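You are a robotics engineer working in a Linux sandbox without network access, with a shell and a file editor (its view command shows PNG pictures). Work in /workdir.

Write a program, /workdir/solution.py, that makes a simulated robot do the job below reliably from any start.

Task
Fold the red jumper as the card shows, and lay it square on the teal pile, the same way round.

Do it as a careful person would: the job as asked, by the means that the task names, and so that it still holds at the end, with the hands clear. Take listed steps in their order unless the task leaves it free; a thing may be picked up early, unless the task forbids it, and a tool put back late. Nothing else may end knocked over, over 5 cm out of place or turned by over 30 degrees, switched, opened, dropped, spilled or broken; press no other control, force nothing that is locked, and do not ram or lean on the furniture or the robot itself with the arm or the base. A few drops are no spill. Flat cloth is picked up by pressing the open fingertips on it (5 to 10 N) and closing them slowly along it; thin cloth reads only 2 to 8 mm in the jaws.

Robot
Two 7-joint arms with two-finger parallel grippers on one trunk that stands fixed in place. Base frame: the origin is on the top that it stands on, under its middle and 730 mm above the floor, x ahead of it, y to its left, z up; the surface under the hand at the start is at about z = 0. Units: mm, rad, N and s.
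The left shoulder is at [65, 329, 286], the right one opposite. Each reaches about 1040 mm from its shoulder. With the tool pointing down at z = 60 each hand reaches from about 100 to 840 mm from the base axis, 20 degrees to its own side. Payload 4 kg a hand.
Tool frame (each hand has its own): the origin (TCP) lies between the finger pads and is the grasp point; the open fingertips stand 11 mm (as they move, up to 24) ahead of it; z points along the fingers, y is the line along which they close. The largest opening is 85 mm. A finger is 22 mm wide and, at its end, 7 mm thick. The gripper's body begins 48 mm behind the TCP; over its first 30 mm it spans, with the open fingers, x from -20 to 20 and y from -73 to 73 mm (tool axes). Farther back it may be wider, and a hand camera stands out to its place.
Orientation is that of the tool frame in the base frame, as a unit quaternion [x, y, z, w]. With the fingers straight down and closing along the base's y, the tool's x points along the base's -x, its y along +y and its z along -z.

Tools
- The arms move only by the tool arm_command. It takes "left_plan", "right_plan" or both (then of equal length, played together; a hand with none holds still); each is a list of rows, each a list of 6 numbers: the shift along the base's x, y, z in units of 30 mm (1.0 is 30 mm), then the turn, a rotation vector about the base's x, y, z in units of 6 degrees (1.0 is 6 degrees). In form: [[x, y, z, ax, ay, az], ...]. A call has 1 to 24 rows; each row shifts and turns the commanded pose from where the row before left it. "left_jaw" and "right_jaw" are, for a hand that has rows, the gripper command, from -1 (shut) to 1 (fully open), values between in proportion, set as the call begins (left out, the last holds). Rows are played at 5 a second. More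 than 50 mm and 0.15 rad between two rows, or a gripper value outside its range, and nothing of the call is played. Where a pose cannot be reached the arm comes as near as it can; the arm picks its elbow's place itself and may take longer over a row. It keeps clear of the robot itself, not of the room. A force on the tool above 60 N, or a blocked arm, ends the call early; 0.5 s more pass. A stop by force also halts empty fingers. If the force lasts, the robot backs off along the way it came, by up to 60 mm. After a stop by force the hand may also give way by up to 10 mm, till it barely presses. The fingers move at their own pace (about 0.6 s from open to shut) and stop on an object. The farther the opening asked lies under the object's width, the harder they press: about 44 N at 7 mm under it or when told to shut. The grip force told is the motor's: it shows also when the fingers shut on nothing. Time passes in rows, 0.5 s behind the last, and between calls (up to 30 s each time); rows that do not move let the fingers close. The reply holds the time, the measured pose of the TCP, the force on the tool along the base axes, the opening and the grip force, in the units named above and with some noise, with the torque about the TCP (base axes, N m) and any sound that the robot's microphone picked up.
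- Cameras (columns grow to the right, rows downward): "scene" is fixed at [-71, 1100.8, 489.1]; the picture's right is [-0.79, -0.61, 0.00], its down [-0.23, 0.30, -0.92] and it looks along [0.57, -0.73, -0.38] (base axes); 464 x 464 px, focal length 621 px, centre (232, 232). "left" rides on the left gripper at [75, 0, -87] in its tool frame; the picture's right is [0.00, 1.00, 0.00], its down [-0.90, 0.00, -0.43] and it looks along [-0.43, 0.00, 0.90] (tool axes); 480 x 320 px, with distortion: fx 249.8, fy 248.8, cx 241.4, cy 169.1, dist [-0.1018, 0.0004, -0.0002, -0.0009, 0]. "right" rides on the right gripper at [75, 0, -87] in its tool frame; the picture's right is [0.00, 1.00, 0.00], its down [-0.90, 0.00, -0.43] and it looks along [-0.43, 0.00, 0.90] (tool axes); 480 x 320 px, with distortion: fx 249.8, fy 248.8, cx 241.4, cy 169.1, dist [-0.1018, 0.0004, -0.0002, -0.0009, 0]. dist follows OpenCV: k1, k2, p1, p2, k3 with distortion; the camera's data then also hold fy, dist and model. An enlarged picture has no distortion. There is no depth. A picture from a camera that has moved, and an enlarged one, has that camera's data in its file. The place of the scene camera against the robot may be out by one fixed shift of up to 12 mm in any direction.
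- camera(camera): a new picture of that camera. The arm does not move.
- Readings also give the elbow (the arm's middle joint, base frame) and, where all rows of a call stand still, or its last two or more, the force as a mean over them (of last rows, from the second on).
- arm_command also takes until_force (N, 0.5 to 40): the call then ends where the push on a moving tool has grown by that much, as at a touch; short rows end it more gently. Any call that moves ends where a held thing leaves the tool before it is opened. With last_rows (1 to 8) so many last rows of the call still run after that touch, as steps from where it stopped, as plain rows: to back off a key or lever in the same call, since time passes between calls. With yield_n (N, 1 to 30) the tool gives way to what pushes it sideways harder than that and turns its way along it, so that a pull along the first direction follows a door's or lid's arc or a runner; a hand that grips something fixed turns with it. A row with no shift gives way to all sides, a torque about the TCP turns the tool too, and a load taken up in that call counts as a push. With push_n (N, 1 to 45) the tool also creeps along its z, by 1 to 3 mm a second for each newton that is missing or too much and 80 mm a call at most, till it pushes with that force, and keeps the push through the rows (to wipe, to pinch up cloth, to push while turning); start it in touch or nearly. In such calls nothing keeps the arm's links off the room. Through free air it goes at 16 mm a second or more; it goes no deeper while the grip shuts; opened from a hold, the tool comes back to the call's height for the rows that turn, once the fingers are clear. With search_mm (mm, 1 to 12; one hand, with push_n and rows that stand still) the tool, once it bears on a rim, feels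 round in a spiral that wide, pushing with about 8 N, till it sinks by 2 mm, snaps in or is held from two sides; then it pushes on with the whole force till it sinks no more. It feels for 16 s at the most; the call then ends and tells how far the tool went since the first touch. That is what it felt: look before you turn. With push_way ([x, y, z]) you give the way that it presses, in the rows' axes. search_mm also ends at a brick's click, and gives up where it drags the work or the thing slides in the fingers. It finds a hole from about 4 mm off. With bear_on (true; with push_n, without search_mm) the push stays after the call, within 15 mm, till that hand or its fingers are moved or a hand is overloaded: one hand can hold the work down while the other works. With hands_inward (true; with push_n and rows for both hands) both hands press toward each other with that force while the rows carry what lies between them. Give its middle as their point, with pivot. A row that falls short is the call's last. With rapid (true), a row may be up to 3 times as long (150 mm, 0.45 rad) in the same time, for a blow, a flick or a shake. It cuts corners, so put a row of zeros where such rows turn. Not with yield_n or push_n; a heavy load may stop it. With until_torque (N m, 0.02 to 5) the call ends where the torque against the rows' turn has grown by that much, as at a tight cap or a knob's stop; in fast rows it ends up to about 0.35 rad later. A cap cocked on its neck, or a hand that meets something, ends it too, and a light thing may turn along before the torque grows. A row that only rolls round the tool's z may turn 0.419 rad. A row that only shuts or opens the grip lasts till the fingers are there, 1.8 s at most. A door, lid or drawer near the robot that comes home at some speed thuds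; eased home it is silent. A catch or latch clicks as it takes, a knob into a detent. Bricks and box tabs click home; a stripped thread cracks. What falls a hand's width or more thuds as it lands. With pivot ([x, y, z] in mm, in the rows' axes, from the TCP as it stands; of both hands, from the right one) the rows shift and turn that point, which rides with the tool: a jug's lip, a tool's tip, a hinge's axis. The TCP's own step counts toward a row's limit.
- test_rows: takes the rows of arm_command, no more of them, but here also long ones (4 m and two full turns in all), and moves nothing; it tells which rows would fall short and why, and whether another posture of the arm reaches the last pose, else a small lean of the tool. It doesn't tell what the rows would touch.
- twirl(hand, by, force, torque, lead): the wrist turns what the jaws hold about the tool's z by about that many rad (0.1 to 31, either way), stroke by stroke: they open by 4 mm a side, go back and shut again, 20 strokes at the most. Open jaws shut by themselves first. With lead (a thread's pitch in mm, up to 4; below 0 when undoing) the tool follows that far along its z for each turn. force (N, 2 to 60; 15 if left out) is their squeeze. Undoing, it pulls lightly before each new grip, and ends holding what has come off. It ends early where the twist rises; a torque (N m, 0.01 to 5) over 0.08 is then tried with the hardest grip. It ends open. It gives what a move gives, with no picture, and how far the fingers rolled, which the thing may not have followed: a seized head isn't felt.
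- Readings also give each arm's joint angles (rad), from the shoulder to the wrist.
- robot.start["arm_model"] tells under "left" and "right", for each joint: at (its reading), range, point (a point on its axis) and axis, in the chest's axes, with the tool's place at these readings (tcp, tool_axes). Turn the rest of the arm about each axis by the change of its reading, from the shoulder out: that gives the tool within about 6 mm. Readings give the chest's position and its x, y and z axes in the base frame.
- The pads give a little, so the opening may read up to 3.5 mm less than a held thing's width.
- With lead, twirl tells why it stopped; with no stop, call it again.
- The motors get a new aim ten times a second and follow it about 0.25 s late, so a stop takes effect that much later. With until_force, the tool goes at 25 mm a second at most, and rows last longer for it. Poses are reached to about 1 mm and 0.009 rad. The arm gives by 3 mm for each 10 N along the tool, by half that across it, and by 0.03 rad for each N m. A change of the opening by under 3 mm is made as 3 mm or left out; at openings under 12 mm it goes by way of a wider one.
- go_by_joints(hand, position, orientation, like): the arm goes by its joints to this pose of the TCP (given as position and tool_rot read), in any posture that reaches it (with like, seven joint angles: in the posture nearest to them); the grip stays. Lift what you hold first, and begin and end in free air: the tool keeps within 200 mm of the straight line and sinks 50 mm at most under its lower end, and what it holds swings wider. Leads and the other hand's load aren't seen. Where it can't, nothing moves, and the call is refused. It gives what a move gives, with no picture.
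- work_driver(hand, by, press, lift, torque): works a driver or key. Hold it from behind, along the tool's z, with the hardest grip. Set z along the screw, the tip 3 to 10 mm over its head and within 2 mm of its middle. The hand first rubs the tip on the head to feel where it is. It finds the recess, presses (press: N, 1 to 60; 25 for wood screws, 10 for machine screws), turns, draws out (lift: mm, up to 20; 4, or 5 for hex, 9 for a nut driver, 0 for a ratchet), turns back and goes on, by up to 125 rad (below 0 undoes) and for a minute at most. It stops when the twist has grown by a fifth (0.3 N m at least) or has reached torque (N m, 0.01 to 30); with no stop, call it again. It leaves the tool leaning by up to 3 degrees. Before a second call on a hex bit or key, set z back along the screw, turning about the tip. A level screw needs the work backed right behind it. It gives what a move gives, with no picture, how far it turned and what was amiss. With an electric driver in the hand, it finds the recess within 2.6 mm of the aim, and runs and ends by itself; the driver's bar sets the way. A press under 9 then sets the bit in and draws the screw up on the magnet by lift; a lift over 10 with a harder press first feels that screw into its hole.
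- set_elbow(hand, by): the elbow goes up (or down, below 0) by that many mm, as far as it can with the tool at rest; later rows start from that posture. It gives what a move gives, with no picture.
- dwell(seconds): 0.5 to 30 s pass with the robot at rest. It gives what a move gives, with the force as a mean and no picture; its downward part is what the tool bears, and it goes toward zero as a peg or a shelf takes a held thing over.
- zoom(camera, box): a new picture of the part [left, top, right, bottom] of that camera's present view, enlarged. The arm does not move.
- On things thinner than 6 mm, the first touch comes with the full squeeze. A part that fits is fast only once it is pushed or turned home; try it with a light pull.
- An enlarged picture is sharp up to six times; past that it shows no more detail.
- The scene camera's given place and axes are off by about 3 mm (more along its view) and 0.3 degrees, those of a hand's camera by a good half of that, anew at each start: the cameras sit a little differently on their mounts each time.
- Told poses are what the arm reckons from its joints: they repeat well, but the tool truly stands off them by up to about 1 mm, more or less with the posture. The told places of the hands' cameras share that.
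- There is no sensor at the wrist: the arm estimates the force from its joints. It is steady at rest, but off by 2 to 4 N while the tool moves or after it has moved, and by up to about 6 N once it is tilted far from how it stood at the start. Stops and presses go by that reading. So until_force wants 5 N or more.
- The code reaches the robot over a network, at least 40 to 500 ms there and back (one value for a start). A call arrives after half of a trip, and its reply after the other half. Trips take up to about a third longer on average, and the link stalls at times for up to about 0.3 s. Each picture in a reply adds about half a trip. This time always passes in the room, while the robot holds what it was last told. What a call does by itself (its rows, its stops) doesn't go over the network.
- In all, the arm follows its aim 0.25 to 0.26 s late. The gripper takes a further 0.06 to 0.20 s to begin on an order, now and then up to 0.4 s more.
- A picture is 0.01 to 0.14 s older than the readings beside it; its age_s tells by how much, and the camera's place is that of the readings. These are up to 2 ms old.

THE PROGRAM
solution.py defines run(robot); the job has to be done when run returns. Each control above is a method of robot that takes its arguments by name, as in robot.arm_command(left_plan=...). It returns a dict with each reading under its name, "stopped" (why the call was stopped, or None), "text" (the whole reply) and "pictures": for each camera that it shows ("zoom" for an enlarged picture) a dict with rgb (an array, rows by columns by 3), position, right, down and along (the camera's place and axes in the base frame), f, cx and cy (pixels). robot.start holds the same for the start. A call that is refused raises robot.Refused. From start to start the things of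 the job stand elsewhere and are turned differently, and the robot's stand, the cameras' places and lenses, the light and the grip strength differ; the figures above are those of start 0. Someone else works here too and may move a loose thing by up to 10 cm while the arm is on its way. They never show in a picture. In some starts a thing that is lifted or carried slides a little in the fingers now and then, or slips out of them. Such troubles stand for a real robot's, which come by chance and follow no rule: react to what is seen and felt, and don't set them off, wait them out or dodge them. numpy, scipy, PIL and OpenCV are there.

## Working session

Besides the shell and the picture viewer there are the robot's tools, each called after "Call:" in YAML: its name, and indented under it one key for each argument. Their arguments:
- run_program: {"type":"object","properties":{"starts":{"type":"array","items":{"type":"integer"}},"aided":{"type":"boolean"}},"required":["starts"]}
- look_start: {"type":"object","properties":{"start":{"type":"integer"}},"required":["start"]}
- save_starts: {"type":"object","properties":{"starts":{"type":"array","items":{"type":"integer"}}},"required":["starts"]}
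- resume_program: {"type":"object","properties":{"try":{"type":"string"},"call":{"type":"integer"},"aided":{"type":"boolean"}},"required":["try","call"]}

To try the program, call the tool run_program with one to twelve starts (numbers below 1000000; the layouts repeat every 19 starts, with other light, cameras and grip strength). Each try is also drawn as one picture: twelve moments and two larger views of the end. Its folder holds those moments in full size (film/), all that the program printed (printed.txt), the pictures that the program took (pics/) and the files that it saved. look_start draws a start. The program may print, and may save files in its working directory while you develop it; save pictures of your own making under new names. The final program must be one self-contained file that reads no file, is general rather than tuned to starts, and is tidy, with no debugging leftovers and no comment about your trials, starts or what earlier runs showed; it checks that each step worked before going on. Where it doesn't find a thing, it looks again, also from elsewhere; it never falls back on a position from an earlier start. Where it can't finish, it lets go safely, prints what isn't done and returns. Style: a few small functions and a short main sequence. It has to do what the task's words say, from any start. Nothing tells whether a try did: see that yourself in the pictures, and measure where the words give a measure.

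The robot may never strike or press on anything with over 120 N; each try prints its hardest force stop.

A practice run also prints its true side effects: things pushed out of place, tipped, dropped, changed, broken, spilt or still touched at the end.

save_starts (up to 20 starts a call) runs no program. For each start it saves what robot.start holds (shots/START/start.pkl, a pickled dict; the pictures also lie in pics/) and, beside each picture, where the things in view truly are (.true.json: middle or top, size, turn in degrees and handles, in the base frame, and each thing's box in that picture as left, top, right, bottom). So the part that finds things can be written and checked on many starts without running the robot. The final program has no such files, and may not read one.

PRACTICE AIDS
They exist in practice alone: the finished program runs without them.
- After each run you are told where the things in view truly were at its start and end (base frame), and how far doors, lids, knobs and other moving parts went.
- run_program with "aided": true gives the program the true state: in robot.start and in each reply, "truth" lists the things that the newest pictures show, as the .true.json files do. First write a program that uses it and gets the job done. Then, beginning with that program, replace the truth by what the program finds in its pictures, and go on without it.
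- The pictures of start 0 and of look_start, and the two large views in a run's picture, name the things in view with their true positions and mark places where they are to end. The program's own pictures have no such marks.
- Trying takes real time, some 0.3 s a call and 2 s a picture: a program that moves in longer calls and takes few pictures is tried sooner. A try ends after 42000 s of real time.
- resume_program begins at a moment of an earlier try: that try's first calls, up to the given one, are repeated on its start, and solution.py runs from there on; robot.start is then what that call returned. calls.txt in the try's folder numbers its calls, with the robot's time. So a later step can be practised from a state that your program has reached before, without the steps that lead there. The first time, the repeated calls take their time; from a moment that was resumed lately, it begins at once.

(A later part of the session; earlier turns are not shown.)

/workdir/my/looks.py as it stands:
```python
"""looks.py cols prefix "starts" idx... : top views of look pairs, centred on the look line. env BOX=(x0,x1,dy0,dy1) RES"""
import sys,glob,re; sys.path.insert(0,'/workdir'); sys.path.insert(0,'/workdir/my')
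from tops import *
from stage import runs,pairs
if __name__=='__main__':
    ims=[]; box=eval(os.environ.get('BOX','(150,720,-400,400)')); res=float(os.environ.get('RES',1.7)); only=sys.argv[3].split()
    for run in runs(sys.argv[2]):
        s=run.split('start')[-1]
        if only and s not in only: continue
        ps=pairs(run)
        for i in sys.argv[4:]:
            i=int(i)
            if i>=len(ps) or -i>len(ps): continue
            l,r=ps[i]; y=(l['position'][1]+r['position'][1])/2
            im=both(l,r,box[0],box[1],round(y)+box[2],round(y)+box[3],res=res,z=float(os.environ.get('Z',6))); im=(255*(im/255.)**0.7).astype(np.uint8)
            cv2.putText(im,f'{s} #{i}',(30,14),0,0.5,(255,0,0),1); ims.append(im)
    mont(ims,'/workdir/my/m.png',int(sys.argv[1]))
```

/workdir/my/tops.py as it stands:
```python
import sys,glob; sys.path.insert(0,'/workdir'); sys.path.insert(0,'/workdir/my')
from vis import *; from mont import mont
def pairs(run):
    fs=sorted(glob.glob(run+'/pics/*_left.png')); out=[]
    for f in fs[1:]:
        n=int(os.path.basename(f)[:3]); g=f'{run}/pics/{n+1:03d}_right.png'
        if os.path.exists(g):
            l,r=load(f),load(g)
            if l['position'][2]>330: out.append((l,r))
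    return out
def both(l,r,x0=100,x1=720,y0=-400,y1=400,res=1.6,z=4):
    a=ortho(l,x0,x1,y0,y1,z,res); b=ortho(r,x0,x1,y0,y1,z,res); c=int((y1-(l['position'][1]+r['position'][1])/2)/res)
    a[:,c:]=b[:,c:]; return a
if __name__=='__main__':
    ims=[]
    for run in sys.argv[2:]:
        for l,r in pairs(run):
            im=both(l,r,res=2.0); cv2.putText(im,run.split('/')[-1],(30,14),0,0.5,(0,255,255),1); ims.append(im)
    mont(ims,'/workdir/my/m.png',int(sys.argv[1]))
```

View /workdir/my/m.png

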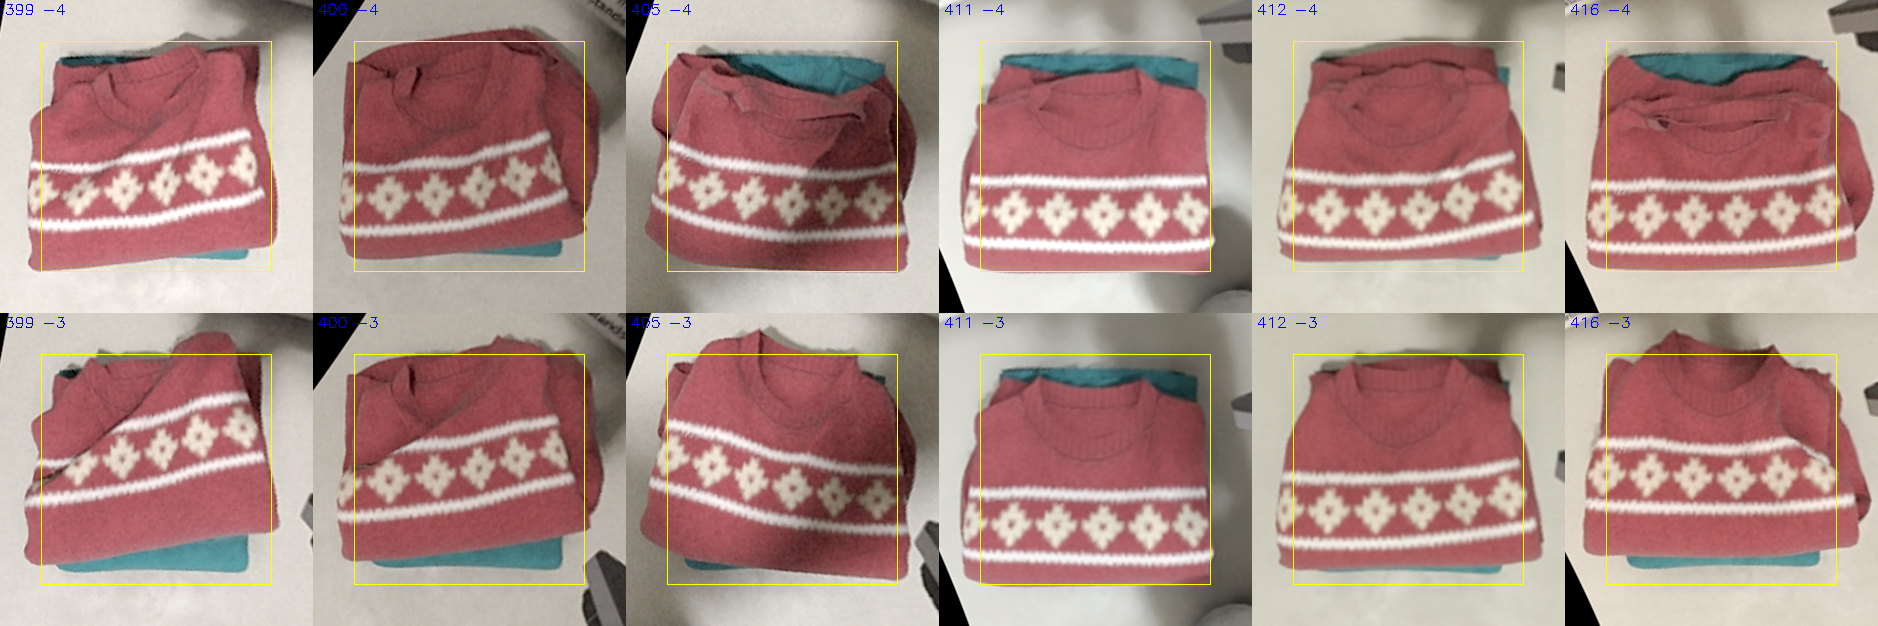

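```bash
cd /workdir && for s in 401 411 404; do echo == $s; grep -E "^\[|TROUBLE" runs/022_start$s/log.txt | sed -n 3,12p | cut -c1-170; done; sed -n 18,40p runs/022_start401/calls.txt | cut -c1-250; ls runs/022_start401; grep -n "FOLD\|SHOULDER_OUT" old/src020/*.py | head; sed -n '/^def fold_side/,/^def lay_sleeve/p' old/src020/d_steps.py
```

```text
== 401
[shut] t=54.2 real=137 l:[405, 50, 4, -103, 0, 0] F[-2, 2, 10] w3.8 sw2 r:[455, -113, 4, -50, 0, 0] F[0, 0, 9] w6.3 sw2
[up] t=61.6 real=389 l:[311, 233, 329, 90, 0, 0] F[0, -1, 0] w3.1 sw8 r:[311, -436, 330, 90, 0, 0] F[1, 4, -3] w4.5 sw2
[drawn] t=67.4 real=534 l:[410, 215, 12, 70, -1, 0] F[-3, -2, 2] w3.1 sw-12 r:[410, -418, 12, 110, 0, 0] F[0, 2, -1] w3.8 sw4
[look] t=77.4 real=602 l:[331, -8, 380, 87, 0, 6] F[-2, 0, 1] w40.2 sw-16 r:[331, -267, 381, -90, 0, -6] F[2, 3, -2] w40.2 sw4
[down] t=85.1 real=616 l:[191, -3, 4, 71, 4, -12] F[-1, 1, 8] w34.3 sw2 r:[186, -209, 4, -91, 0, -18] F[0, 2, 8] w34.6 sw-6
[shut] t=87.0 real=646 l:[209, -5, 3, 71, 4, -11] F[-2, 1, 5] w3.5 sw2 r:[202, -209, 5, -90, 1, -16] F[3, 2, 8] w3.5 sw-6
   TROUBLE arm_command stopped in row 22 (left hand): the force on the tool passed its limit at 67 N (the readings are from after the stop); the commanded pose is now the
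[look] t=105.9 real=890 l:[331, -7, 379, 87, 0, 6] F[0, -1, 2] w40.2 sw42 r:[331, -267, 380, -90, 0, -6] F[1, 0, -1] w40.2 sw2
[down] t=117.0 real=904 l:[288, 35, 1, 1, 0, -6] F[0, 1, 7] w36.4 sw56 r:[566, 12, 2, 1, 0, -6] F[2, 1, -1] w36.4 sw2
[shut] t=118.7 real=929 l:[289, 18, 1, 1, 0, -6] F[0, 1, 2] w0.0 sw56 r:[568, -5, 3, 1, 0, -6] F[1, 1, 2] w3.8 sw2
== 411
[shut] t=49.8 real=104 l:[409, -8, 5, -99, 0, 0] F[-1, -1, 7] w3.1 sw2 r:[470, -167, 3, -46, 0, 0] F[0, -1, 7] w5.9 sw2
[up] t=56.8 real=402 l:[312, 265, 331, 90, 0, 0] F[1, -3, 0] w2.8 sw10 r:[311, -404, 329, 90, 0, 0] F[1, 1, -1] w4.3 sw0
[drawn] t=62.3 real=555 l:[412, 239, 12, 70, 0, 0] F[1, 0, 1] w2.8 sw-14 r:[411, -379, 12, 110, 0, 0] F[0, 0, 1] w4.0 sw4
[look] t=71.9 real=615 l:[331, 25, 380, 90, 1, 6] F[1, 0, 1] w40.0 sw-16 r:[331, -235, 380, -90, 0, -6] F[1, -2, 0] w40.3 sw2
[down] t=78.8 real=626 l:[169, 33, 3, 71, 3, -9] F[-1, -1, 4] w34.1 sw0 r:[162, -162, 2, -84, 4, -12] F[3, 0, 8] w34.4 sw-4
[shut] t=79.9 real=646 l:[186, 32, 3, 71, 4, -8] F[-2, -1, 4] w3.7 sw2 r:[179, -161, 4, -84, 4, -11] F[-2, -1, 8] w2.8 sw-6
[flipped] t=84.0 real=738 l:[552, 37, 8, 90, 37, 0] F[0, -2, 1] w3.7 sw-28 r:[551, -164, 8, -90, -10, 0] F[1, 0, 2] w2.5 sw-4
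   TROUBLE arm_command stopped in row 7 (left hand): the force on the tool passed its limit at 68 N (the readings are from after the stop); the commanded pose is now the 
[look] t=93.5 real=838 l:[334, 24, 381, 90, 2, 5] F[0, 0, 0] w40.3 sw-30 r:[331, -235, 380, -90, 0, -6] F[2, -2, -1] w40.3 sw2
[down] t=105.9 real=856 l:[301, 81, 3, -3, 0, -6] F[0, 1, 7] w36.9 sw6 r:[575, 39, 2, -3, 0, -6] F[1, -2, 0] w36.3 sw0
== 404
[down] t=52.3 real=91 l:[454, -26, 4, -109, 0, 0] F[1, -1, 8] w30.0 sw2 r:[486, -194, 3, -57, 0, 0] F[0, 2, 9] w30.0 sw0
[shut] t=54.3 real=172 l:[454, -27, 5, -110, 0, -1] F[1, 1, 6] w4.5 sw2 r:[485, -194, 5, -57, 0, 0] F[-1, -1, 9] w4.8 sw0
[up] t=61.3 real=465 l:[310, 239, 330, 90, 0, -1] F[0, -5, 0] w3.6 sw10 r:[311, -428, 330, 90, 0, 0] F[0, 6, -1] w3.6 sw0
[drawn] t=66.7 real=625 l:[410, 222, 12, 70, 0, 0] F[0, 0, 2] w3.6 sw-16 r:[410, -409, 12, 110, 0, 0] F[-1, 3, 2] w3.1 sw4
[look] t=76.3 real=674 l:[331, 0, 381, 87, 0, 6] F[1, 0, 1] w40.0 sw-20 r:[330, -259, 380, -90, 0, -6] F[0, 0, -1] w40.0 sw2
[down] t=83.2 real=686 l:[221, -10, 3, 75, 3, -10] F[0, 0, 3] w33.9 sw4 r:[208, -220, 4, -91, 0, -17] F[0, 2, 10] w33.9 sw-6
[shut] t=84.3 real=706 l:[237, -10, 3, 75, 3, -10] F[-1, -1, 6] w3.1 sw4 r:[225, -220, 5, -90, 2, -16] F[-1, 0, 3] w2.8 sw-6
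[flipped] t=87.9 real=787 l:[605, -6, 8, 90, -3, 0] F[-1, 0, 0] w3.1 sw2 r:[607, -223, 9, -90, -3, 0] F[0, 1, 1] w2.8 sw2
[look] t=94.2 real=828 l:[331, 0, 381, 88, 0, 6] F[0, -1, 0] w40.0 sw2 r:[332, -259, 380, -90, 0, -6] F[0, 0, -1] w40.0 sw0
[down] t=103.0 real=843 l:[337, 20, 3, 1, 0, -6] F[0, 0, 10] w36.4 sw8 r:[613, 6, 5, 2, 17, -5] F[2, 1, 1] w36.1 sw-4
18 61.6 s arm_command
19 63.5 s arm_command
20 64.5 s arm_command
21 67.4 s arm_command
22 68.8 s arm_command
23 73.2 s arm_command
24 77.4 s arm_command
25 79.9 s go_by_joints
26 80.2 s camera
27 80.5 s camera
28 83.5 s arm_command
29 85.1 s arm_command
30 87.0 s arm_command
31 94.1 s arm_command
32 95.1 s arm_command
33 96.7 s arm_command
34 98.5 s arm_command
35 105.9 s arm_command
36 107.2 s arm_command
37 107.4 s camera
38 107.8 s camera
39 112.1 s arm_command
40 114.1 s arm_command
calls.txt
film
film.png
log.txt
pics
printed.txt
solution.py
old/src020/b_vision.py:6:BODY_LENGTH, FOLD_LINE = 355, 87
old/src020/b_vision.py:108:    sleeve = points[k * points[:, 1] > FOLD_LINE + 25] - root
old/src020/d_steps.py:88:        flap = max(out - 26 - FOLD_LINE, 5)
old/src020/d_steps.py:89:        grip = pose(body.at(u, k * (FOLD_LINE + flap)), 0, body.angle, 6 * inward)
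old/src020/d_steps.py:90:        folds.append((grip, pose(body.at(u, k * (FOLD_LINE - flap)), z, body.angle, -25 * inward + lean * body.u), flap + 10))
def fold_side(arms, body, hand, points):
    """Folds that hand's side of the body in, by the shoulder and the corner of the hem."""
    k, y = SIDE[hand], body.origin[1]
    inward, folds = -k * body.v, []
    for u, out, z, lean in ((62, 152, 16, 6), (BODY_LENGTH - 17, np.clip(max(k * sides(points, BODY_LENGTH - 17)), 115, 140), 11, 0)):
        flap = max(out - 26 - FOLD_LINE, 5)
        grip = pose(body.at(u, k * (FOLD_LINE + flap)), 0, body.angle, 6 * inward)
        folds.append((grip, pose(body.at(u, k * (FOLD_LINE - flap)), z, body.angle, -25 * inward + lean * body.u), flap + 10))
    if length(folds[1][0][:2] - shoulder(OTHER[hand])[:2]) < 800 and not V['single']:
        rounds = [{hand: folds[0], OTHER[hand]: folds[1]}]
        arms.move({hand: shifted(folds[0][0], (20, 0), 170), OTHER[hand]: pose((arms.wall - 210, y - 130 * k), 170, body.angle)})
        arms.move({OTHER[hand]: shifted(folds[1][0], z=100)})
    else:
        rounds = [{hand: fold} for fold in folds]
        arms.move({hand: shifted(folds[0][0], z=170), OTHER[hand]: aside(arms, OTHER[hand], y)})
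    for jobs in rounds:
        pinch(arms, {h: job[0] for h, job in jobs.items()}, 36, 18 * inward, press=0.5)
        arms.move({h: arc(arms.pose(h), *job[1:]) for h, job in jobs.items()}, step=30)
        let_go(arms, list(jobs), 22 * inward)
    arms.move({OTHER[hand]: pose((arms.wall - 240, y - 160 * k), 170, 0), hand: pose((arms.wall - 400, y + 140 * k), 170, 0)})


def lay_sleeve(arms, body, hand, cuff, direction):
```

```bash
cd /workdir && BOX="(440,690,-190,190)" RES=0.9 Z=8 python3 my/looks.py 6 022 "399 400 404 408 414 416" 3 && cp my/m.png my/m1.png && BOX="(440,690,-190,190)" RES=0.9 Z=8 python3 my/looks.py 6 022 "399 400 404 408 414 416" 4 && python3 -c "
import cv2,numpy as np
a=cv2.imread('my/m1.png'); b=cv2.imread('my/m.png'); m=np.vstack([a,b]); m=np.clip(m*1.5,0,255).astype(np.uint8); cv2.imwrite('my/m.png',m)"; for s in 399 400 404 408 414 416; do echo == $s; awk '/lay_sleeve left fault/{f=1} f' runs/022_start$s/log.txt | grep -E "^\[(down|shut|laid)" | head -3 | sed -e 's/t=[0-9.]* real=[0-9]*//' | cut -c1-150; done
```

```text
== 399
[down]  l:[596, -150, 1, -1, 4, 4] F[0, 0, 6] w36.0 sw0 r:[320, -166, 3, -1, 0, 6] F[-2, 0, 9] w36.4 sw6
[shut]  l:[597, -131, 2, -1, 2, 6] F[-1, -3, 6] w2.3 sw0 r:[321, -148, 3, -1, 0, 6] F[0, -2, 9] w3.6 sw6
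[laid]  l:[596, -100, 11, -1, -1, -25] F[-2, -2, 3] w2.3 sw14 r:[321, -90, 16, -1, 5, -25] F[-1, 2, 1] w3.2 sw-12
== 400
[down]  l:[600, -67, 1, 0, 0, 6] F[0, 0, 1] w36.4 sw6 r:[324, -95, 3, 0, 0, 6] F[0, 0, 10] w36.0 sw4
[shut]  l:[600, -48, 2, 0, 0, 6] F[0, 0, 4] w2.9 sw6 r:[324, -77, 3, 0, 0, 6] F[3, -2, 6] w2.9 sw4
[laid]  l:[600, -27, 11, 0, 0, -25] F[0, 0, 1] w2.3 sw22 r:[324, -19, 16, 0, 6, -25] F[2, 0, 2] w2.9 sw-12
== 404
[down]  l:[619, -233, 6, 1, 23, 3] F[1, 1, 5] w36.1 sw4 r:[344, -268, 3, 1, 3, 7] F[-1, -1, 7] w36.4 sw6
[shut]  l:[619, -216, 7, 1, 22, 5] F[3, -1, 6] w2.8 sw6 r:[344, -250, 3, 1, 3, 7] F[-1, 0, 6] w3.1 sw6
[laid]  l:[618, -193, 11, 4, 14, -24] F[1, 0, 0] w2.8 sw20 r:[342, -191, 16, 2, 6, -25] F[-1, 1, 0] w2.8 sw-22
== 408
[down]  l:[615, -52, 2, 1, 0, 6] F[0, 1, 2] w36.4 sw-4 r:[339, -82, 3, 1, 0, 6] F[1, 0, 6] w36.0 sw2
[shut]  l:[615, -34, 2, 0, 0, 6] F[0, 1, 2] w2.9 sw-4 r:[340, -63, 3, 0, 0, 6] F[0, 0, 8] w4.3 sw2
[laid]  l:[614, -12, 11, 0, 0, -25] F[1, 0, -1] w2.9 sw14 r:[338, -6, 16, 0, 6, -25] F[1, 0, -1] w4.3 sw-12
== 414
[down]  l:[564, -180, 2, 2, 3, 4] F[0, 0, 3] w36.0 sw12 r:[290, -220, 3, 2, -2, 6] F[3, -1, 9] w36.8 sw4
[shut]  l:[564, -162, 3, 3, 2, 6] F[1, -1, 4] w2.8 sw12 r:[290, -202, 3, 2, -1, 6] F[2, -3, 13] w3.5 sw4
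[laid]  l:[562, -141, 10, 2, 1, -25] F[1, -1, -1] w2.8 sw26 r:[287, -144, 16, 2, 7, -25] F[2, 0, 0] w3.1 sw-20
== 416
[down]  l:[630, -119, 2, 0, 5, 5] F[-1, 1, 2] w36.4 sw10 r:[355, -150, 3, 0, 0, 6] F[0, 0, 7] w36.0 sw2
[shut]  l:[630, -100, 2, 0, 3, 6] F[1, 1, 2] w3.2 sw10 r:[354, -132, 3, 0, 0, 6] F[0, -1, 6] w3.2 sw2
[laid]  l:[629, -82, 11, 0, -1, -25] F[0, 0, 0] w3.2 sw24 r:[354, -74, 15, 0, 6, -25] F[1, 1, -1] w2.4 sw-18
```

View /workdir/my/m.png

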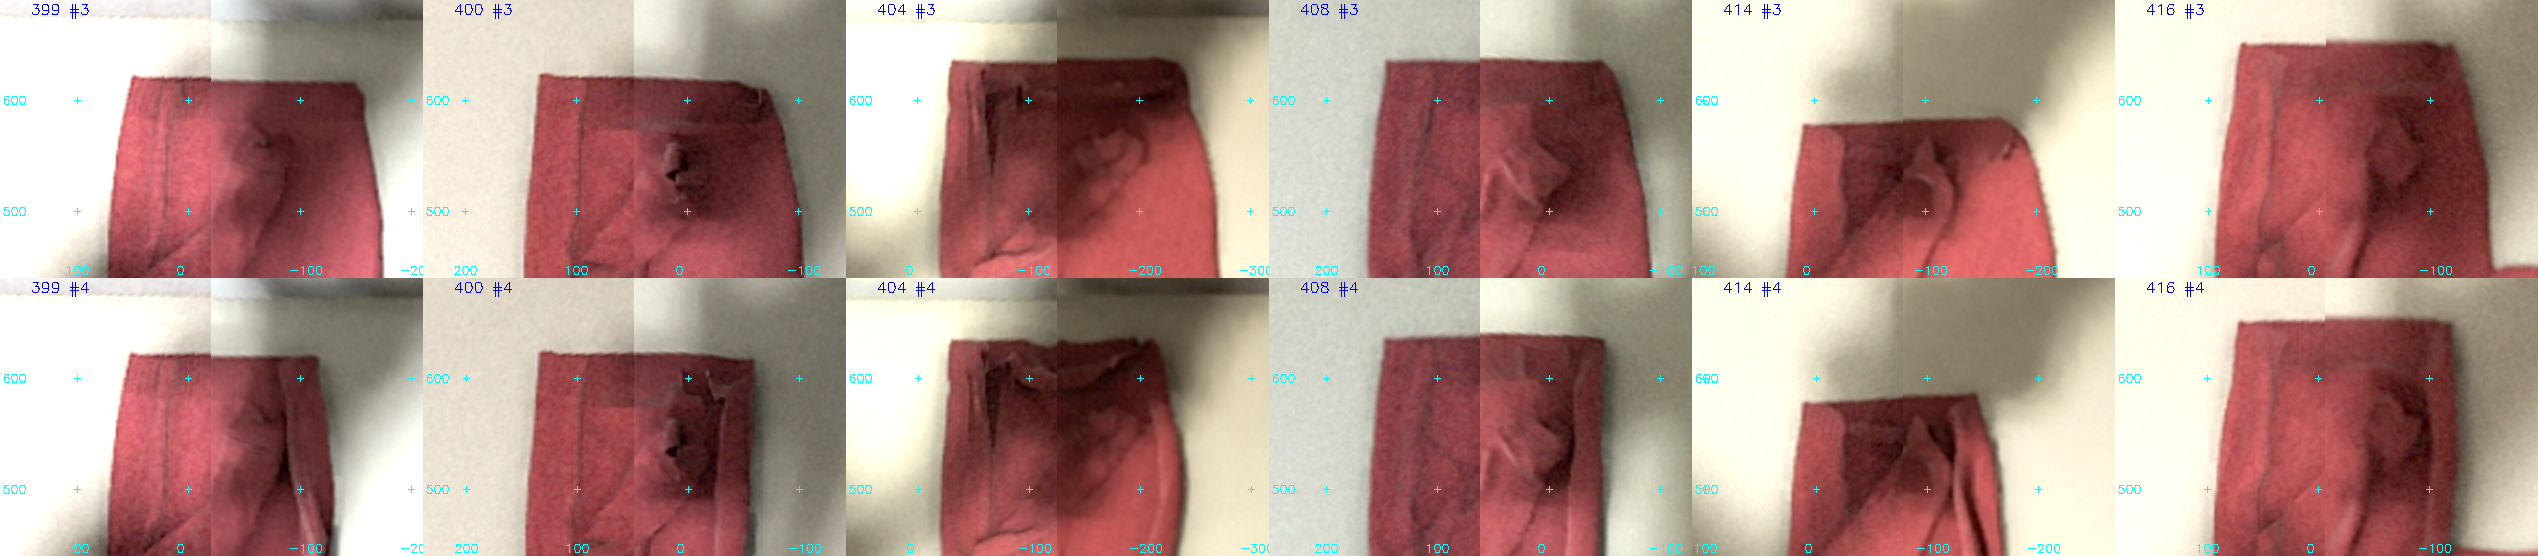

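```bash
cd /workdir && wc -l src/*.py && cat src/a_motion.py src/v.py src/z_dev.py
```

```text
  248 src/a_motion.py
  118 src/b_vision.py
   87 src/c_hands.py
  302 src/d_steps.py
    3 src/v.py
   34 src/x_air.py
   52 src/z_dev.py
  844 total
"""Folds the red jumper as the card shows and lays it on the teal pile.

Lengths are in mm and angles in degrees. A pose is that of the shut fingertips:
x, y, z, the heading of the hand's camera, and how far the tool points off the
vertical along x and y. On the jumper, u runs from the neck to the hem and v to
the robot's left.
"""
import cv2
import numpy as np
from scipy.spatial.transform import Rotation, Slerp

HANDS = ('left', 'right')
SIDE = {'left': 1, 'right': -1}
OTHER = {'left': 'right', 'right': 'left'}

UPPER_ARM, FOREARM, HAND, TIP = 421, 314, 334, 24
CARD_HALF, CARD_HEIGHT, CARD_SLOPE = 210, 265, 0.5
CARD_TO_WALL, SHELF_DEPTH, SHELF_HEIGHT = 223, 250, 608
NEAREST, FARTHEST, MOST_BEND = 256, 722, 1.94


class Trouble(Exception):
    """A step did not work."""


# ---------------------------------------------------------------- geometry

def unit(angle):
    return np.array([np.cos(np.radians(angle)), np.sin(np.radians(angle))])


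def bearing(vector):
    return np.degrees(np.arctan2(vector[1], vector[0]))


def wrap(angle, period=360):
    return (angle + period / 2) % period - period / 2


def length(vectors):
    return np.linalg.norm(vectors, axis=-1, keepdims=True)


class Frame:
    """Axes u, v on the table."""

    def __init__(self, origin, angle):
        self.origin, self.angle = np.array(origin, float), angle
        self.u, self.v = unit(angle), unit(angle + 90)

    def at(self, u, v):
        return self.origin + u * self.u + v * self.v

    def local(self, points):
        return (points - self.origin) @ np.array([self.u, self.v]).T


def pose(xy, z, heading, lean=(0, 0)):
    return np.array([*xy, z, heading, *lean], float)


def shifted(p, xy=(0, 0), z=0):
    return p + pose(xy, z, 0)


def rotation(p):
    lean = np.stack([p[..., 5], -p[..., 4], 0 * p[..., 4]], -1)
    turn = Rotation.from_rotvec(p[..., 3:4] * [0, 0, 1], degrees=True)
    return Rotation.from_rotvec(lean, degrees=True) * turn * Rotation.from_quat([1, 0, 0, 0])


def shoulder(hand):
    return np.array([60, 330 * SIDE[hand], 286.0])


def wrist_at(p):
    return p[..., :3] - rotation(p).apply([0, 0, HAND])


def elbow_at(hand, wrist, swing):
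    """Where the elbow is when it is swung outward by that angle from its highest place."""
    reach = length(wrist - shoulder(hand))
    along = (wrist - shoulder(hand)) / reach
    out = np.cross([0, 0, 1], along)
    out /= length(out)
    foot = (UPPER_ARM ** 2 - FOREARM ** 2 + reach ** 2) / (2 * reach)
    radius = np.sqrt(np.maximum(UPPER_ARM ** 2 - foot ** 2, 1))
    up, aside = unit(swing)
    return shoulder(hand) + foot * along + radius * (up * np.cross(along, out) + aside * SIDE[hand] * out)


def joint_angles(hand, p, swing):
    wrist = wrist_at(p)
    elbow = elbow_at(hand, wrist, swing)
    upper = elbow - shoulder(hand)
    ahead = np.sign(upper[:2] @ (wrist - shoulder(hand))[:2])
    j1, j2 = np.radians(bearing(ahead * upper)), ahead * np.arccos(upper[2] / UPPER_ARM)
    link = Rotation.from_euler('ZY', [j1, j2])
    fore = link.inv().apply(wrist - elbow)
    j3, j4 = np.radians(bearing(fore)), np.arccos(fore[2] / length(fore)[0])
    link = link * Rotation.from_euler('ZY', [j3, j4])
    j5, j6, j7 = (link.inv() * rotation(p)).as_euler('ZYZ')
    k = SIDE[hand]
    return np.array([-k * j1, j2, k * j3, j4, k * j5, j6, k * wrap(j7 - np.pi, 2 * np.pi)])


# ---------------------------------------------------------------- moving

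class Arms:
    """Moves the hands along paths and keeps wrists and elbows clear of the room."""

    def __init__(self, robot):
        self.robot, self.state = robot, robot.start
        self.card = None
        self.heading, self.sunk = {}, dict.fromkeys(HANDS, 0)
        for hand in HANDS:
            azimuth = bearing(np.array(self.state[hand + '_position']) - shoulder(hand))
            self.heading[hand] = azimuth - SIDE[hand] * np.degrees(self.state[hand + '_joint angles'][6])

    @property
    def wall(self):
        return self.card[0] + CARD_TO_WALL

    def pose(self, hand):
        tool = Rotation.from_quat(self.state[hand + '_tool_rot'])
        axis = tool.apply([0, 0, 1])
        lean = unit(bearing(axis)) * np.degrees(np.arccos(np.clip(-axis[2], -1, 1)))
        upright = Rotation.from_rotvec([-lean[1], lean[0], 0], degrees=True) * tool
        heading = self.heading[hand] + wrap(bearing(upright.apply([1, 0, 0])) - self.heading[hand])
        return np.array([*(self.state[hand + '_position'] + TIP * axis + self.sunk[hand]), heading, *lean])

    def width(self, hand):
        return self.state[hand + '_width']

    def overlap(self, points, radius):
        """How far, along x, balls at these points reach into the wall, its shelf or the card."""
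        x, y, z = (points + [radius, 0, 0]).T
        shelf = np.minimum(x - (self.wall - SHELF_DEPTH), 3 * (z + radius - SHELF_HEIGHT))
        card = np.min([x + radius / 4 - self.card[0] - CARD_SLOPE * np.minimum(z, CARD_HEIGHT),
                       2 * (CARD_HEIGHT + radius - z), 2 * (CARD_HALF + radius - abs(y - self.card[1]))], 0)
        return np.max([x - self.wall, shelf, card, 0 * x], 0)

    def wrist_push(self, hand, path, wrist, other_wrist):
        """The shift that takes the wrist into reach, and it and the camera away from all that they could meet."""
        tips, reach = path[:, :3], length(wrist - shoulder(hand))
        push = (wrist - shoulder(hand)) / reach * (np.clip(reach, NEAREST, FARTHEST) - reach)
        camera = tips + (wrist - tips) / 3 + 75 * np.c_[unit(path[:, 3]).T, 0 * reach]
        push[:, 0] -= np.maximum(self.overlap(wrist, 68), 3 * self.overlap(camera, 26))
        for h, part, room in ((hand, 0.4, 130), (OTHER[hand], 0.4, 135), (OTHER[hand], 1, 175)):
            off = (tips + part * (wrist - tips) - shoulder(h)) * [1, 1, 0]
            push[:, :1] += np.maximum(room - length(off), 0) / part
        forearm = (wrist - elbow_at(hand, wrist, 0)) / FOREARM
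        bend = np.arccos(np.clip((forearm * (tips - wrist)).sum(1, keepdims=True) / HAND, -1, 1))
        push -= forearm * 150 * np.maximum(bend - MOST_BEND, 0)
        off = wrist - other_wrist
        return push + off / length(off) * np.maximum(175 - length(off), 0) / 2

    def eased(self, paths):
        """The tool's turns along the paths, leant no more than the wrists need."""
        count = len(next(iter(paths.values())))
        both = {h: paths.get(h, np.tile(self.pose(h), (count, 1))) for h in HANDS}
        wanted = {h: -rotation(both[h]).apply([0, 0, 1]) for h in HANDS}
        wrist = {h: both[h][:, :3] + HAND * wanted[h] for h in HANDS}
        for _ in range(150):
            for h, path in paths.items():
                tips = path[1:, :3]
                back = wrist[h][1:] + 0.6 * self.wrist_push(h, path[1:], wrist[h][1:], wrist[OTHER[h]][1:]) - tips
                wrist[h][1:] = tips + HAND * back / length(back)
        turns = {}
        for h, path in paths.items():
            back = (wrist[h] - path[:, :3]) / HAND
            least = np.c_[np.cross(wanted[h], back), 1 + (wanted[h] * back).sum(1)]
            turns[h] = Rotation.from_quat(least) * rotation(path)
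        return turns

    def leant(self, hand, p):
        """The pose, leant across the fingers where that brings it into reach and leaves both tips level."""
        def cost(q):
            reach = length(wrist_at(q) - shoulder(hand))[0]
            return abs(reach - np.clip(reach, NEAREST, FARTHEST)) + 2 * length(q - p)[0]
        return min((p + pose((0, 0), 0, 0, a * unit(p[3])) for a in range(-28, 29)), key=cost)

    def touching(self, goals, width, press):
        """The goals at the height where the lowest fingertip is that far into the table."""
        turns = self.eased({h: np.array([g, g]) for h, g in goals.items()})
        drawn_back = np.interp(width, [0, 20, 40, 60, 85], [0, 0.4, 2.1, 5.6, 13])
        corners = [[x, y * (width / 2 + 7), -drawn_back] for x in (-11, 11) for y in (-1, 1)]
        return {h: pose(g[:2], -press - turns[h][1].apply(corners)[:, 2].min(), g[3], g[4:]) for h, g in goals.items()}

    def rows(self, goals, step, turn):
        """Places and turns of the tool, one for each row, through the goals."""
        knots = len(next(iter(goals.values())))
        fine = np.linspace(0, knots, 24 * knots + 1)
        paths = {h: np.array([np.interp(fine, range(knots + 1), c) for c in np.vstack([self.pose(h), g]).T]).T
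                 for h, g in goals.items()}
        for h, path in paths.items():
            out = path[1:, :3] - shoulder(h)
            path[1:, :2] -= (out / length(out) * np.maximum(length(out) - (FARTHEST + HAND - 6), 0))[:, :2]
        turns = self.eased(paths)
        places = {h: paths[h][:, :3] - turns[h].apply([0, 0, TIP]) for h in paths}
        cost = [length(np.diff(places[h], axis=0))[:, 0] / step for h in paths]
        cost += [np.degrees((turns[h][1:] * turns[h][:-1].inv()).magnitude()) / turn for h in paths]
        clock = np.r_[0, np.cumsum(np.max(cost, 0) + 1e-6)]
        stops = clock[::24]
        ticks = np.concatenate([[0]] + [np.linspace(a, b, int(np.ceil(b - a)) + 1)[1:] for a, b in zip(stops, stops[1:])])
        return {h: (np.array([np.interp(ticks, clock, c) for c in places[h].T]).T,
                    Slerp(clock, turns[h])(np.minimum(ticks, clock[-1]))) for h in paths}

    def move(self, goals, jaw=None, step=48, turn=8, pressing=False):
        """Takes each hand in goals through its pose or list of poses, both in step."""
        goals = {h: np.reshape(g, (-1, 6)) for h, g in goals.items()}
        rows = self.rows(goals, step, turn)
        count = len(next(iter(rows.values()))[0]) - 1
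        size = -(-count // -(-count // 24))
        for first in range(0, count, size):
            call, last = {}, min(first + size, count)
            for h, (places, turns) in rows.items():
                spins = (turns[first + 1:last + 1] * turns[first:last].inv()).as_rotvec(degrees=True)
                call[h + '_plan'] = np.c_[np.diff(places[first:last + 1], axis=0) / 30, spins / 6].tolist()
                if jaw is not None:
                    call[h + '_jaw'] = jaw / 42.5 - 1
            self.state = self.robot.arm_command(**call)
            for h, (places, turns) in rows.items():
                self.sunk[h] = (places[last] - self.state[h + '_position']) * (pressing and not self.state['stopped'])
                for aim in turns[first + 1:last + 1].apply([1, 0, 0]):
                    self.heading[h] += wrap(bearing(aim) - self.heading[h])
            miss = max(length(places[last] - self.state[h + '_position'])[0] for h, (places, _) in rows.items())
            if miss > 30:
                raise Trouble(f"a move ended {miss:.0f} mm short ({self.state['stopped'] or 'out of reach'})")

    def hold(self, hands, jaw):
        self.move({h: self.pose(h) for h in hands}, jaw)

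    def unwind(self, hand, heading=None):
        """Brings a free arm into its plain posture, elbow up, and turns the hand to that heading."""
        p = self.pose(hand)
        p[3] = p[3] if heading is None else heading
        like = joint_angles(hand, p, 0)
        if abs(like - self.state[hand + '_joint angles']).max() > 0.45:
            try:
                self.state = self.robot.go_by_joints(hand=hand, position=self.state[hand + '_position'],
                                                     orientation=rotation(p).as_quat().tolist(), like=like.tolist())
                self.heading[hand] = p[3]
            except self.robot.Refused:
                self.move({hand: p})

    def picture(self, camera):
        return self.robot.camera(camera=camera)['pictures'][camera]
V=dict(half=312,z1=200,hem_a=24,spread=3,pull=20,cuff_v=35,untwist=0,land=18,bite=38,tilt=12,roll=-45,out_z=76,stroke_z=0,pat_u=-55,pat_z=62)
V.update({1:dict(z1=170,untwist=1),2:dict(z1=230),3:dict(z1=170,cuff_v=55),5:dict(untwist=1,cuff_v=55),6:dict(z1=230,pat_z=55),8:dict(z1=230,untwist=1,stroke_z=-5),
 9:dict(half=305,cuff_v=55),12:dict(z1=170,half=305,stroke_z=-5),13:dict(half=305,untwist=1,pat_z=55),15:dict(z1=170,pat_u=-70),17:dict(z1=230,half=305,cuff_v=55)}.get(START%19,{}))


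# ================================================================ dev
import os, time, builtins, traceback
START=int(os.getcwd().split('start')[-1].split('_')[0]) if 'start' in os.getcwd() else int(os.environ.get('START',17))
_log=open('log.txt','a') if 'start' in os.getcwd() else None
_t0=time.time()
np.set_printoptions(suppress=True,precision=1,linewidth=200,legacy='1.25')
def say(*a): builtins.print(*a,file=_log,flush=True)
def swing(arms,h):
    w=wrist_at(arms.pose(h)); return min(range(-90,91,2),key=lambda a:length(elbow_at(h,w,a)-arms.state[h+'_elbow']))
def log(arms,tag,q=False):
    r=arms.state; arms.tag=tag; ps={h:arms.pose(h) for h in HANDS}
    for h in HANDS: ps[h][:3]-=arms.sunk[h]
    say(f"[{tag}] t={r['time_s']} real={time.time()-_t0:.0f}",*[f"{h[0]}:{ps[h].round().astype(int).tolist()} F{np.round(r[h+'_wrist_force']).astype(int).tolist()} w{r[h+'_width']} sw{swing(arms,h)}" for h in HANDS])
    if q:
        for h in HANDS: say('     ',h,r[h+'_joint angles'],r[h+'_elbow'])
class Spy:
    def __init__(s,robot): s.r=robot; s.start=robot.start; s.Refused=robot.Refused; s.known={}; s.n=0
    def __getattr__(s,name):
        def call(**kw):
            try: r=getattr(s.r,name)(**kw)
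            except s.Refused as e: say('   REFUSED',name,e); raise
            for t in r.get('truth',[]): s.known[t['name']+(' top' if t['centre'][2]>30 and 'teal' in t['name'] else '')]=t
            bad=[f'{k}: {v}' for k,v in r.items() if 'out of reach' in k]
            if r.get('stopped') or bad: say('   TROUBLE',name,r.get('stopped'),bad,[(r[h+'_position'],r[h+'_joint angles'],r[h+'_elbow']) for h in HANDS])
            return r
        return call
def show_truth(arms):
    t=arms.robot.known.get('red jumper')
    if t: say('    truth',*[f"{k}={np.array(t[k]).astype(int).tolist()}" for k in ('centre','own_corners','neck','top_z') if k in t],t.get('lies_open'))
def snap(arms,*cams):
    for c in cams: arms.picture(c)
def widths(q):
    out=[]
    for u in (30,55,100,160,220,280,340):
        try: out.append(f'{u}:{edge(q,1,1,u-8,u+8):.0f}/{edge(q,1,-1,u-8,u+8):.0f}')
        except Trouble: pass
    return ' '.join(out)+f' ends {q[:,0].min():.0f} {q[:,0].max():.0f}'
def report(arms,pile,last=False):
    picture=look_down(arms,pile.origin)
    q=pile.local(largest_patch(sample(picture,redness(picture),GRID,76)>RED,15)); log(arms,'end')
    t=arms.robot.known.get('red jumper'); more=''
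    if t: more=f"neck {pile.local(np.array(t['neck'][:2]))} z{t['neck'][2]} top {t['top_z']} cz {t['centre'][2]}"
    say('RESULT u',*[f'{edge(q,0,k,-70,70):.0f}' for k in (-1,1)],'v',*[f'{edge(q,1,k,-70,70):.0f}' for k in (-1,1)],'box',q.min(0),q.max(0),more,'pile',*pile.origin.round(),round(pile.angle))
    if last:
        if t: say('    corners',pile.local(np.array(t['corners'])[:,:2]).round().tolist())
        arms.move({'left':pose(pile.at(-10,170),100,pile.angle+90,-50*pile.v)},jaw=85); arms.picture('left'); arms.picture('scene')
_run=run
def run(robot):
    try: _run(robot)
    except Exception: say(traceback.format_exc())
```

```bash
cd /workdir && cat src/b_vision.py
```

```text
# ---------------------------------------------------------------- seeing

RED, TEAL, PILE_HEIGHT = 0.17, -0.08, 51
BODY_LENGTH, SHOULDER_OUT = 355, 152
FOLD_AT_SHOULDER, FOLD_AT_HEM = 97, 88
GRID = np.stack(np.meshgrid(np.arange(0, 780, 2.0), np.arange(-640, 900, 2.0), indexing='ij'), -1)


def project(picture, points):
    off = points - np.array(picture['position'])
    depth = np.maximum(off @ picture['along'], 1e-3)
    x, y = off @ picture['right'] / depth, off @ picture['down'] / depth
    k1, k2, p1, p2, k3 = picture.get('dist', np.zeros(5))
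    r = np.minimum(x * x + y * y, 2.5)
    gain = 1 + r * (k1 + r * (k2 + r * k3))
    x, y = x * gain + 2 * p1 * x * y + p2 * (r + 2 * x * x), y * gain + p1 * (r + 2 * y * y) + 2 * p2 * x * y
    return picture['cx'] + picture['f'] * x, picture['cy'] + picture.get('fy', picture['f']) * y


def redness(picture):
    """Above zero on red cloth and below it on teal, whatever the light."""
    rgb = cv2.GaussianBlur(picture['rgb'].astype(np.float32), (0, 0), 0.7)
    rgb *= 150 / np.percentile(rgb[:190].reshape(-1, 3), 60, axis=0)
    return (rgb[..., 0] - rgb[..., 1]) / (rgb.sum(-1) + 25)


def sample(picture, image, xy, z):
    """The image's values at a grid of places; 0 where they are out of view."""
    points = np.dstack([xy, np.broadcast_to(z, xy.shape[:2])])
    column, row = (a.astype(np.float32) for a in project(picture, points))
    return cv2.remap(image, column, row, cv2.INTER_LINEAR)


def largest_patch(mask, gap=3):
    """The table points of the largest connected part of a mask on GRID."""
    mask = cv2.morphologyEx(mask.astype(np.uint8), cv2.MORPH_CLOSE, np.ones((gap, gap), np.uint8))
    count, labels, stats, _ = cv2.connectedComponentsWithStats(mask)
    return GRID[labels == 1 + np.argmax(stats[1:, 4])] if count > 1 else np.empty((0, 2))


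def find_card(picture):
    """The middle of the card's foot, from its four red figures; None if they don't show."""
    feet = GRID[120::2, 320::2]
    figures = [(y, z) for y in (-108, -92, 92, 108) for z in (93, 113, 180, 215)]
    blanks = [(y, z) for y in (-160, -45, 0, 45, 160) for z in (103, 160)] + [(y, z) for y in (-100, 100) for z in (60, 143)]
    red = np.clip(redness(picture) / 0.12, 0, 1).astype(np.float32)
    on, off = (np.mean([sample(picture, red, feet + [CARD_SLOPE * z, y], z) for y, z in spots], 0)
               for spots in (figures, blanks))
    score = cv2.GaussianBlur(on - off, (0, 0), 1.5)
    return feet[np.unravel_index(np.argmax(score), score.shape)] if score.max() > 0.25 else None


def find_pile(picture):
    """The frame of the teal pile seen from above, u toward its collar; None if it is not all in view."""
    red = sample(picture, redness(picture), GRID, PILE_HEIGHT - 6)
    teal = largest_patch(red < TEAL, 15)
    if len(teal) < 100:
        return None
    centre, size, angle = cv2.minAreaRect(teal.astype(np.float32))
    if not 165 < min(size) <= max(size) < 225:
        return None
    frames = [Frame(centre, wrap(angle + turn + 2)) for turn in (0, 90, 180, 270)]
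    inside = (abs(frames[0].local(GRID)) < 72).all(-1)
    band = GRID[inside & (red > 0.4 * np.median(red[inside]))]
    return min(frames, key=lambda f: f.local(band)[:, 0].mean() + f.local(band)[:, 0].std())


def find_tip(points, direction):
    """The middle of the cloth's outermost tip in that direction."""
    if not len(points):
        raise Trouble('the red jumper is out of view')
    tip = points[np.argmax(points @ unit(direction))]
    return points[length(points - tip)[:, 0] < 40].mean(0)


def edge(points, axis, sign, low, high):
    """The cloth's usual outer limit along one axis, between two values of the other."""
    across = points[:, 1 - axis]
    strips = [points[(across >= a) & (across < a + 4), axis] for a in np.arange(low, high, 4)]
    limits = [(sign * strip).max() for strip in strips if len(strip)]
    if not limits:
        raise Trouble('the jumper does not lie as it should')
    return sign * (np.median(limits) + 0.7)


def sides(points, u):
    """The left and the right edge of the jumper's body at u."""
    body = points[abs(points[:, 1]) < 185]
    return np.array([edge(body, 1, k, u - 8, u + 8) for k in (1, -1)])


def find_body(points):
    """The frame of the spread jumper, from its hem and its sides."""
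    body = Frame((0, np.median(points[points[:, 0] > points[:, 0].max() - 100, 1])), 0)
    back = np.array([-150, -120, -90, -60, -30])
    for _ in range(3):
        local = body.local(points)
        hem = edge(local, 0, 1, -70, 70)
        slope, v = np.polyfit(back, [sides(local, hem + b).mean() for b in back], 1)
        skew = (edge(local, 0, 1, v - 95, v - 35) - edge(local, 0, 1, v + 35, v + 95)) / 130
        angle = body.angle + bearing([1, 0.6 * slope + 0.4 * skew])
        body = Frame(body.at(hem, v) - BODY_LENGTH * unit(angle), angle)
    return body


def find_cuff(points, k):
    """The middle of the end of the sleeve that lies out to side k, and the sleeve's direction."""
    root = np.array([96, 40 * k])
    sleeve = points[k * points[:, 1] > max(FOLD_AT_SHOULDER + 15, (k * points[:, 1]).max() - 70)] - root
    if len(sleeve) < 20:
        raise Trouble('the cuff was not found')
    end = sleeve[length(sleeve)[:, 0] > length(sleeve).max() - 45]
    along = end @ unit(bearing(end.mean(0)))
    reach = np.percentile(along, 97)
    direction = bearing(end[along > reach - 22].mean(0))
    return root + reach * unit(direction), direction
```

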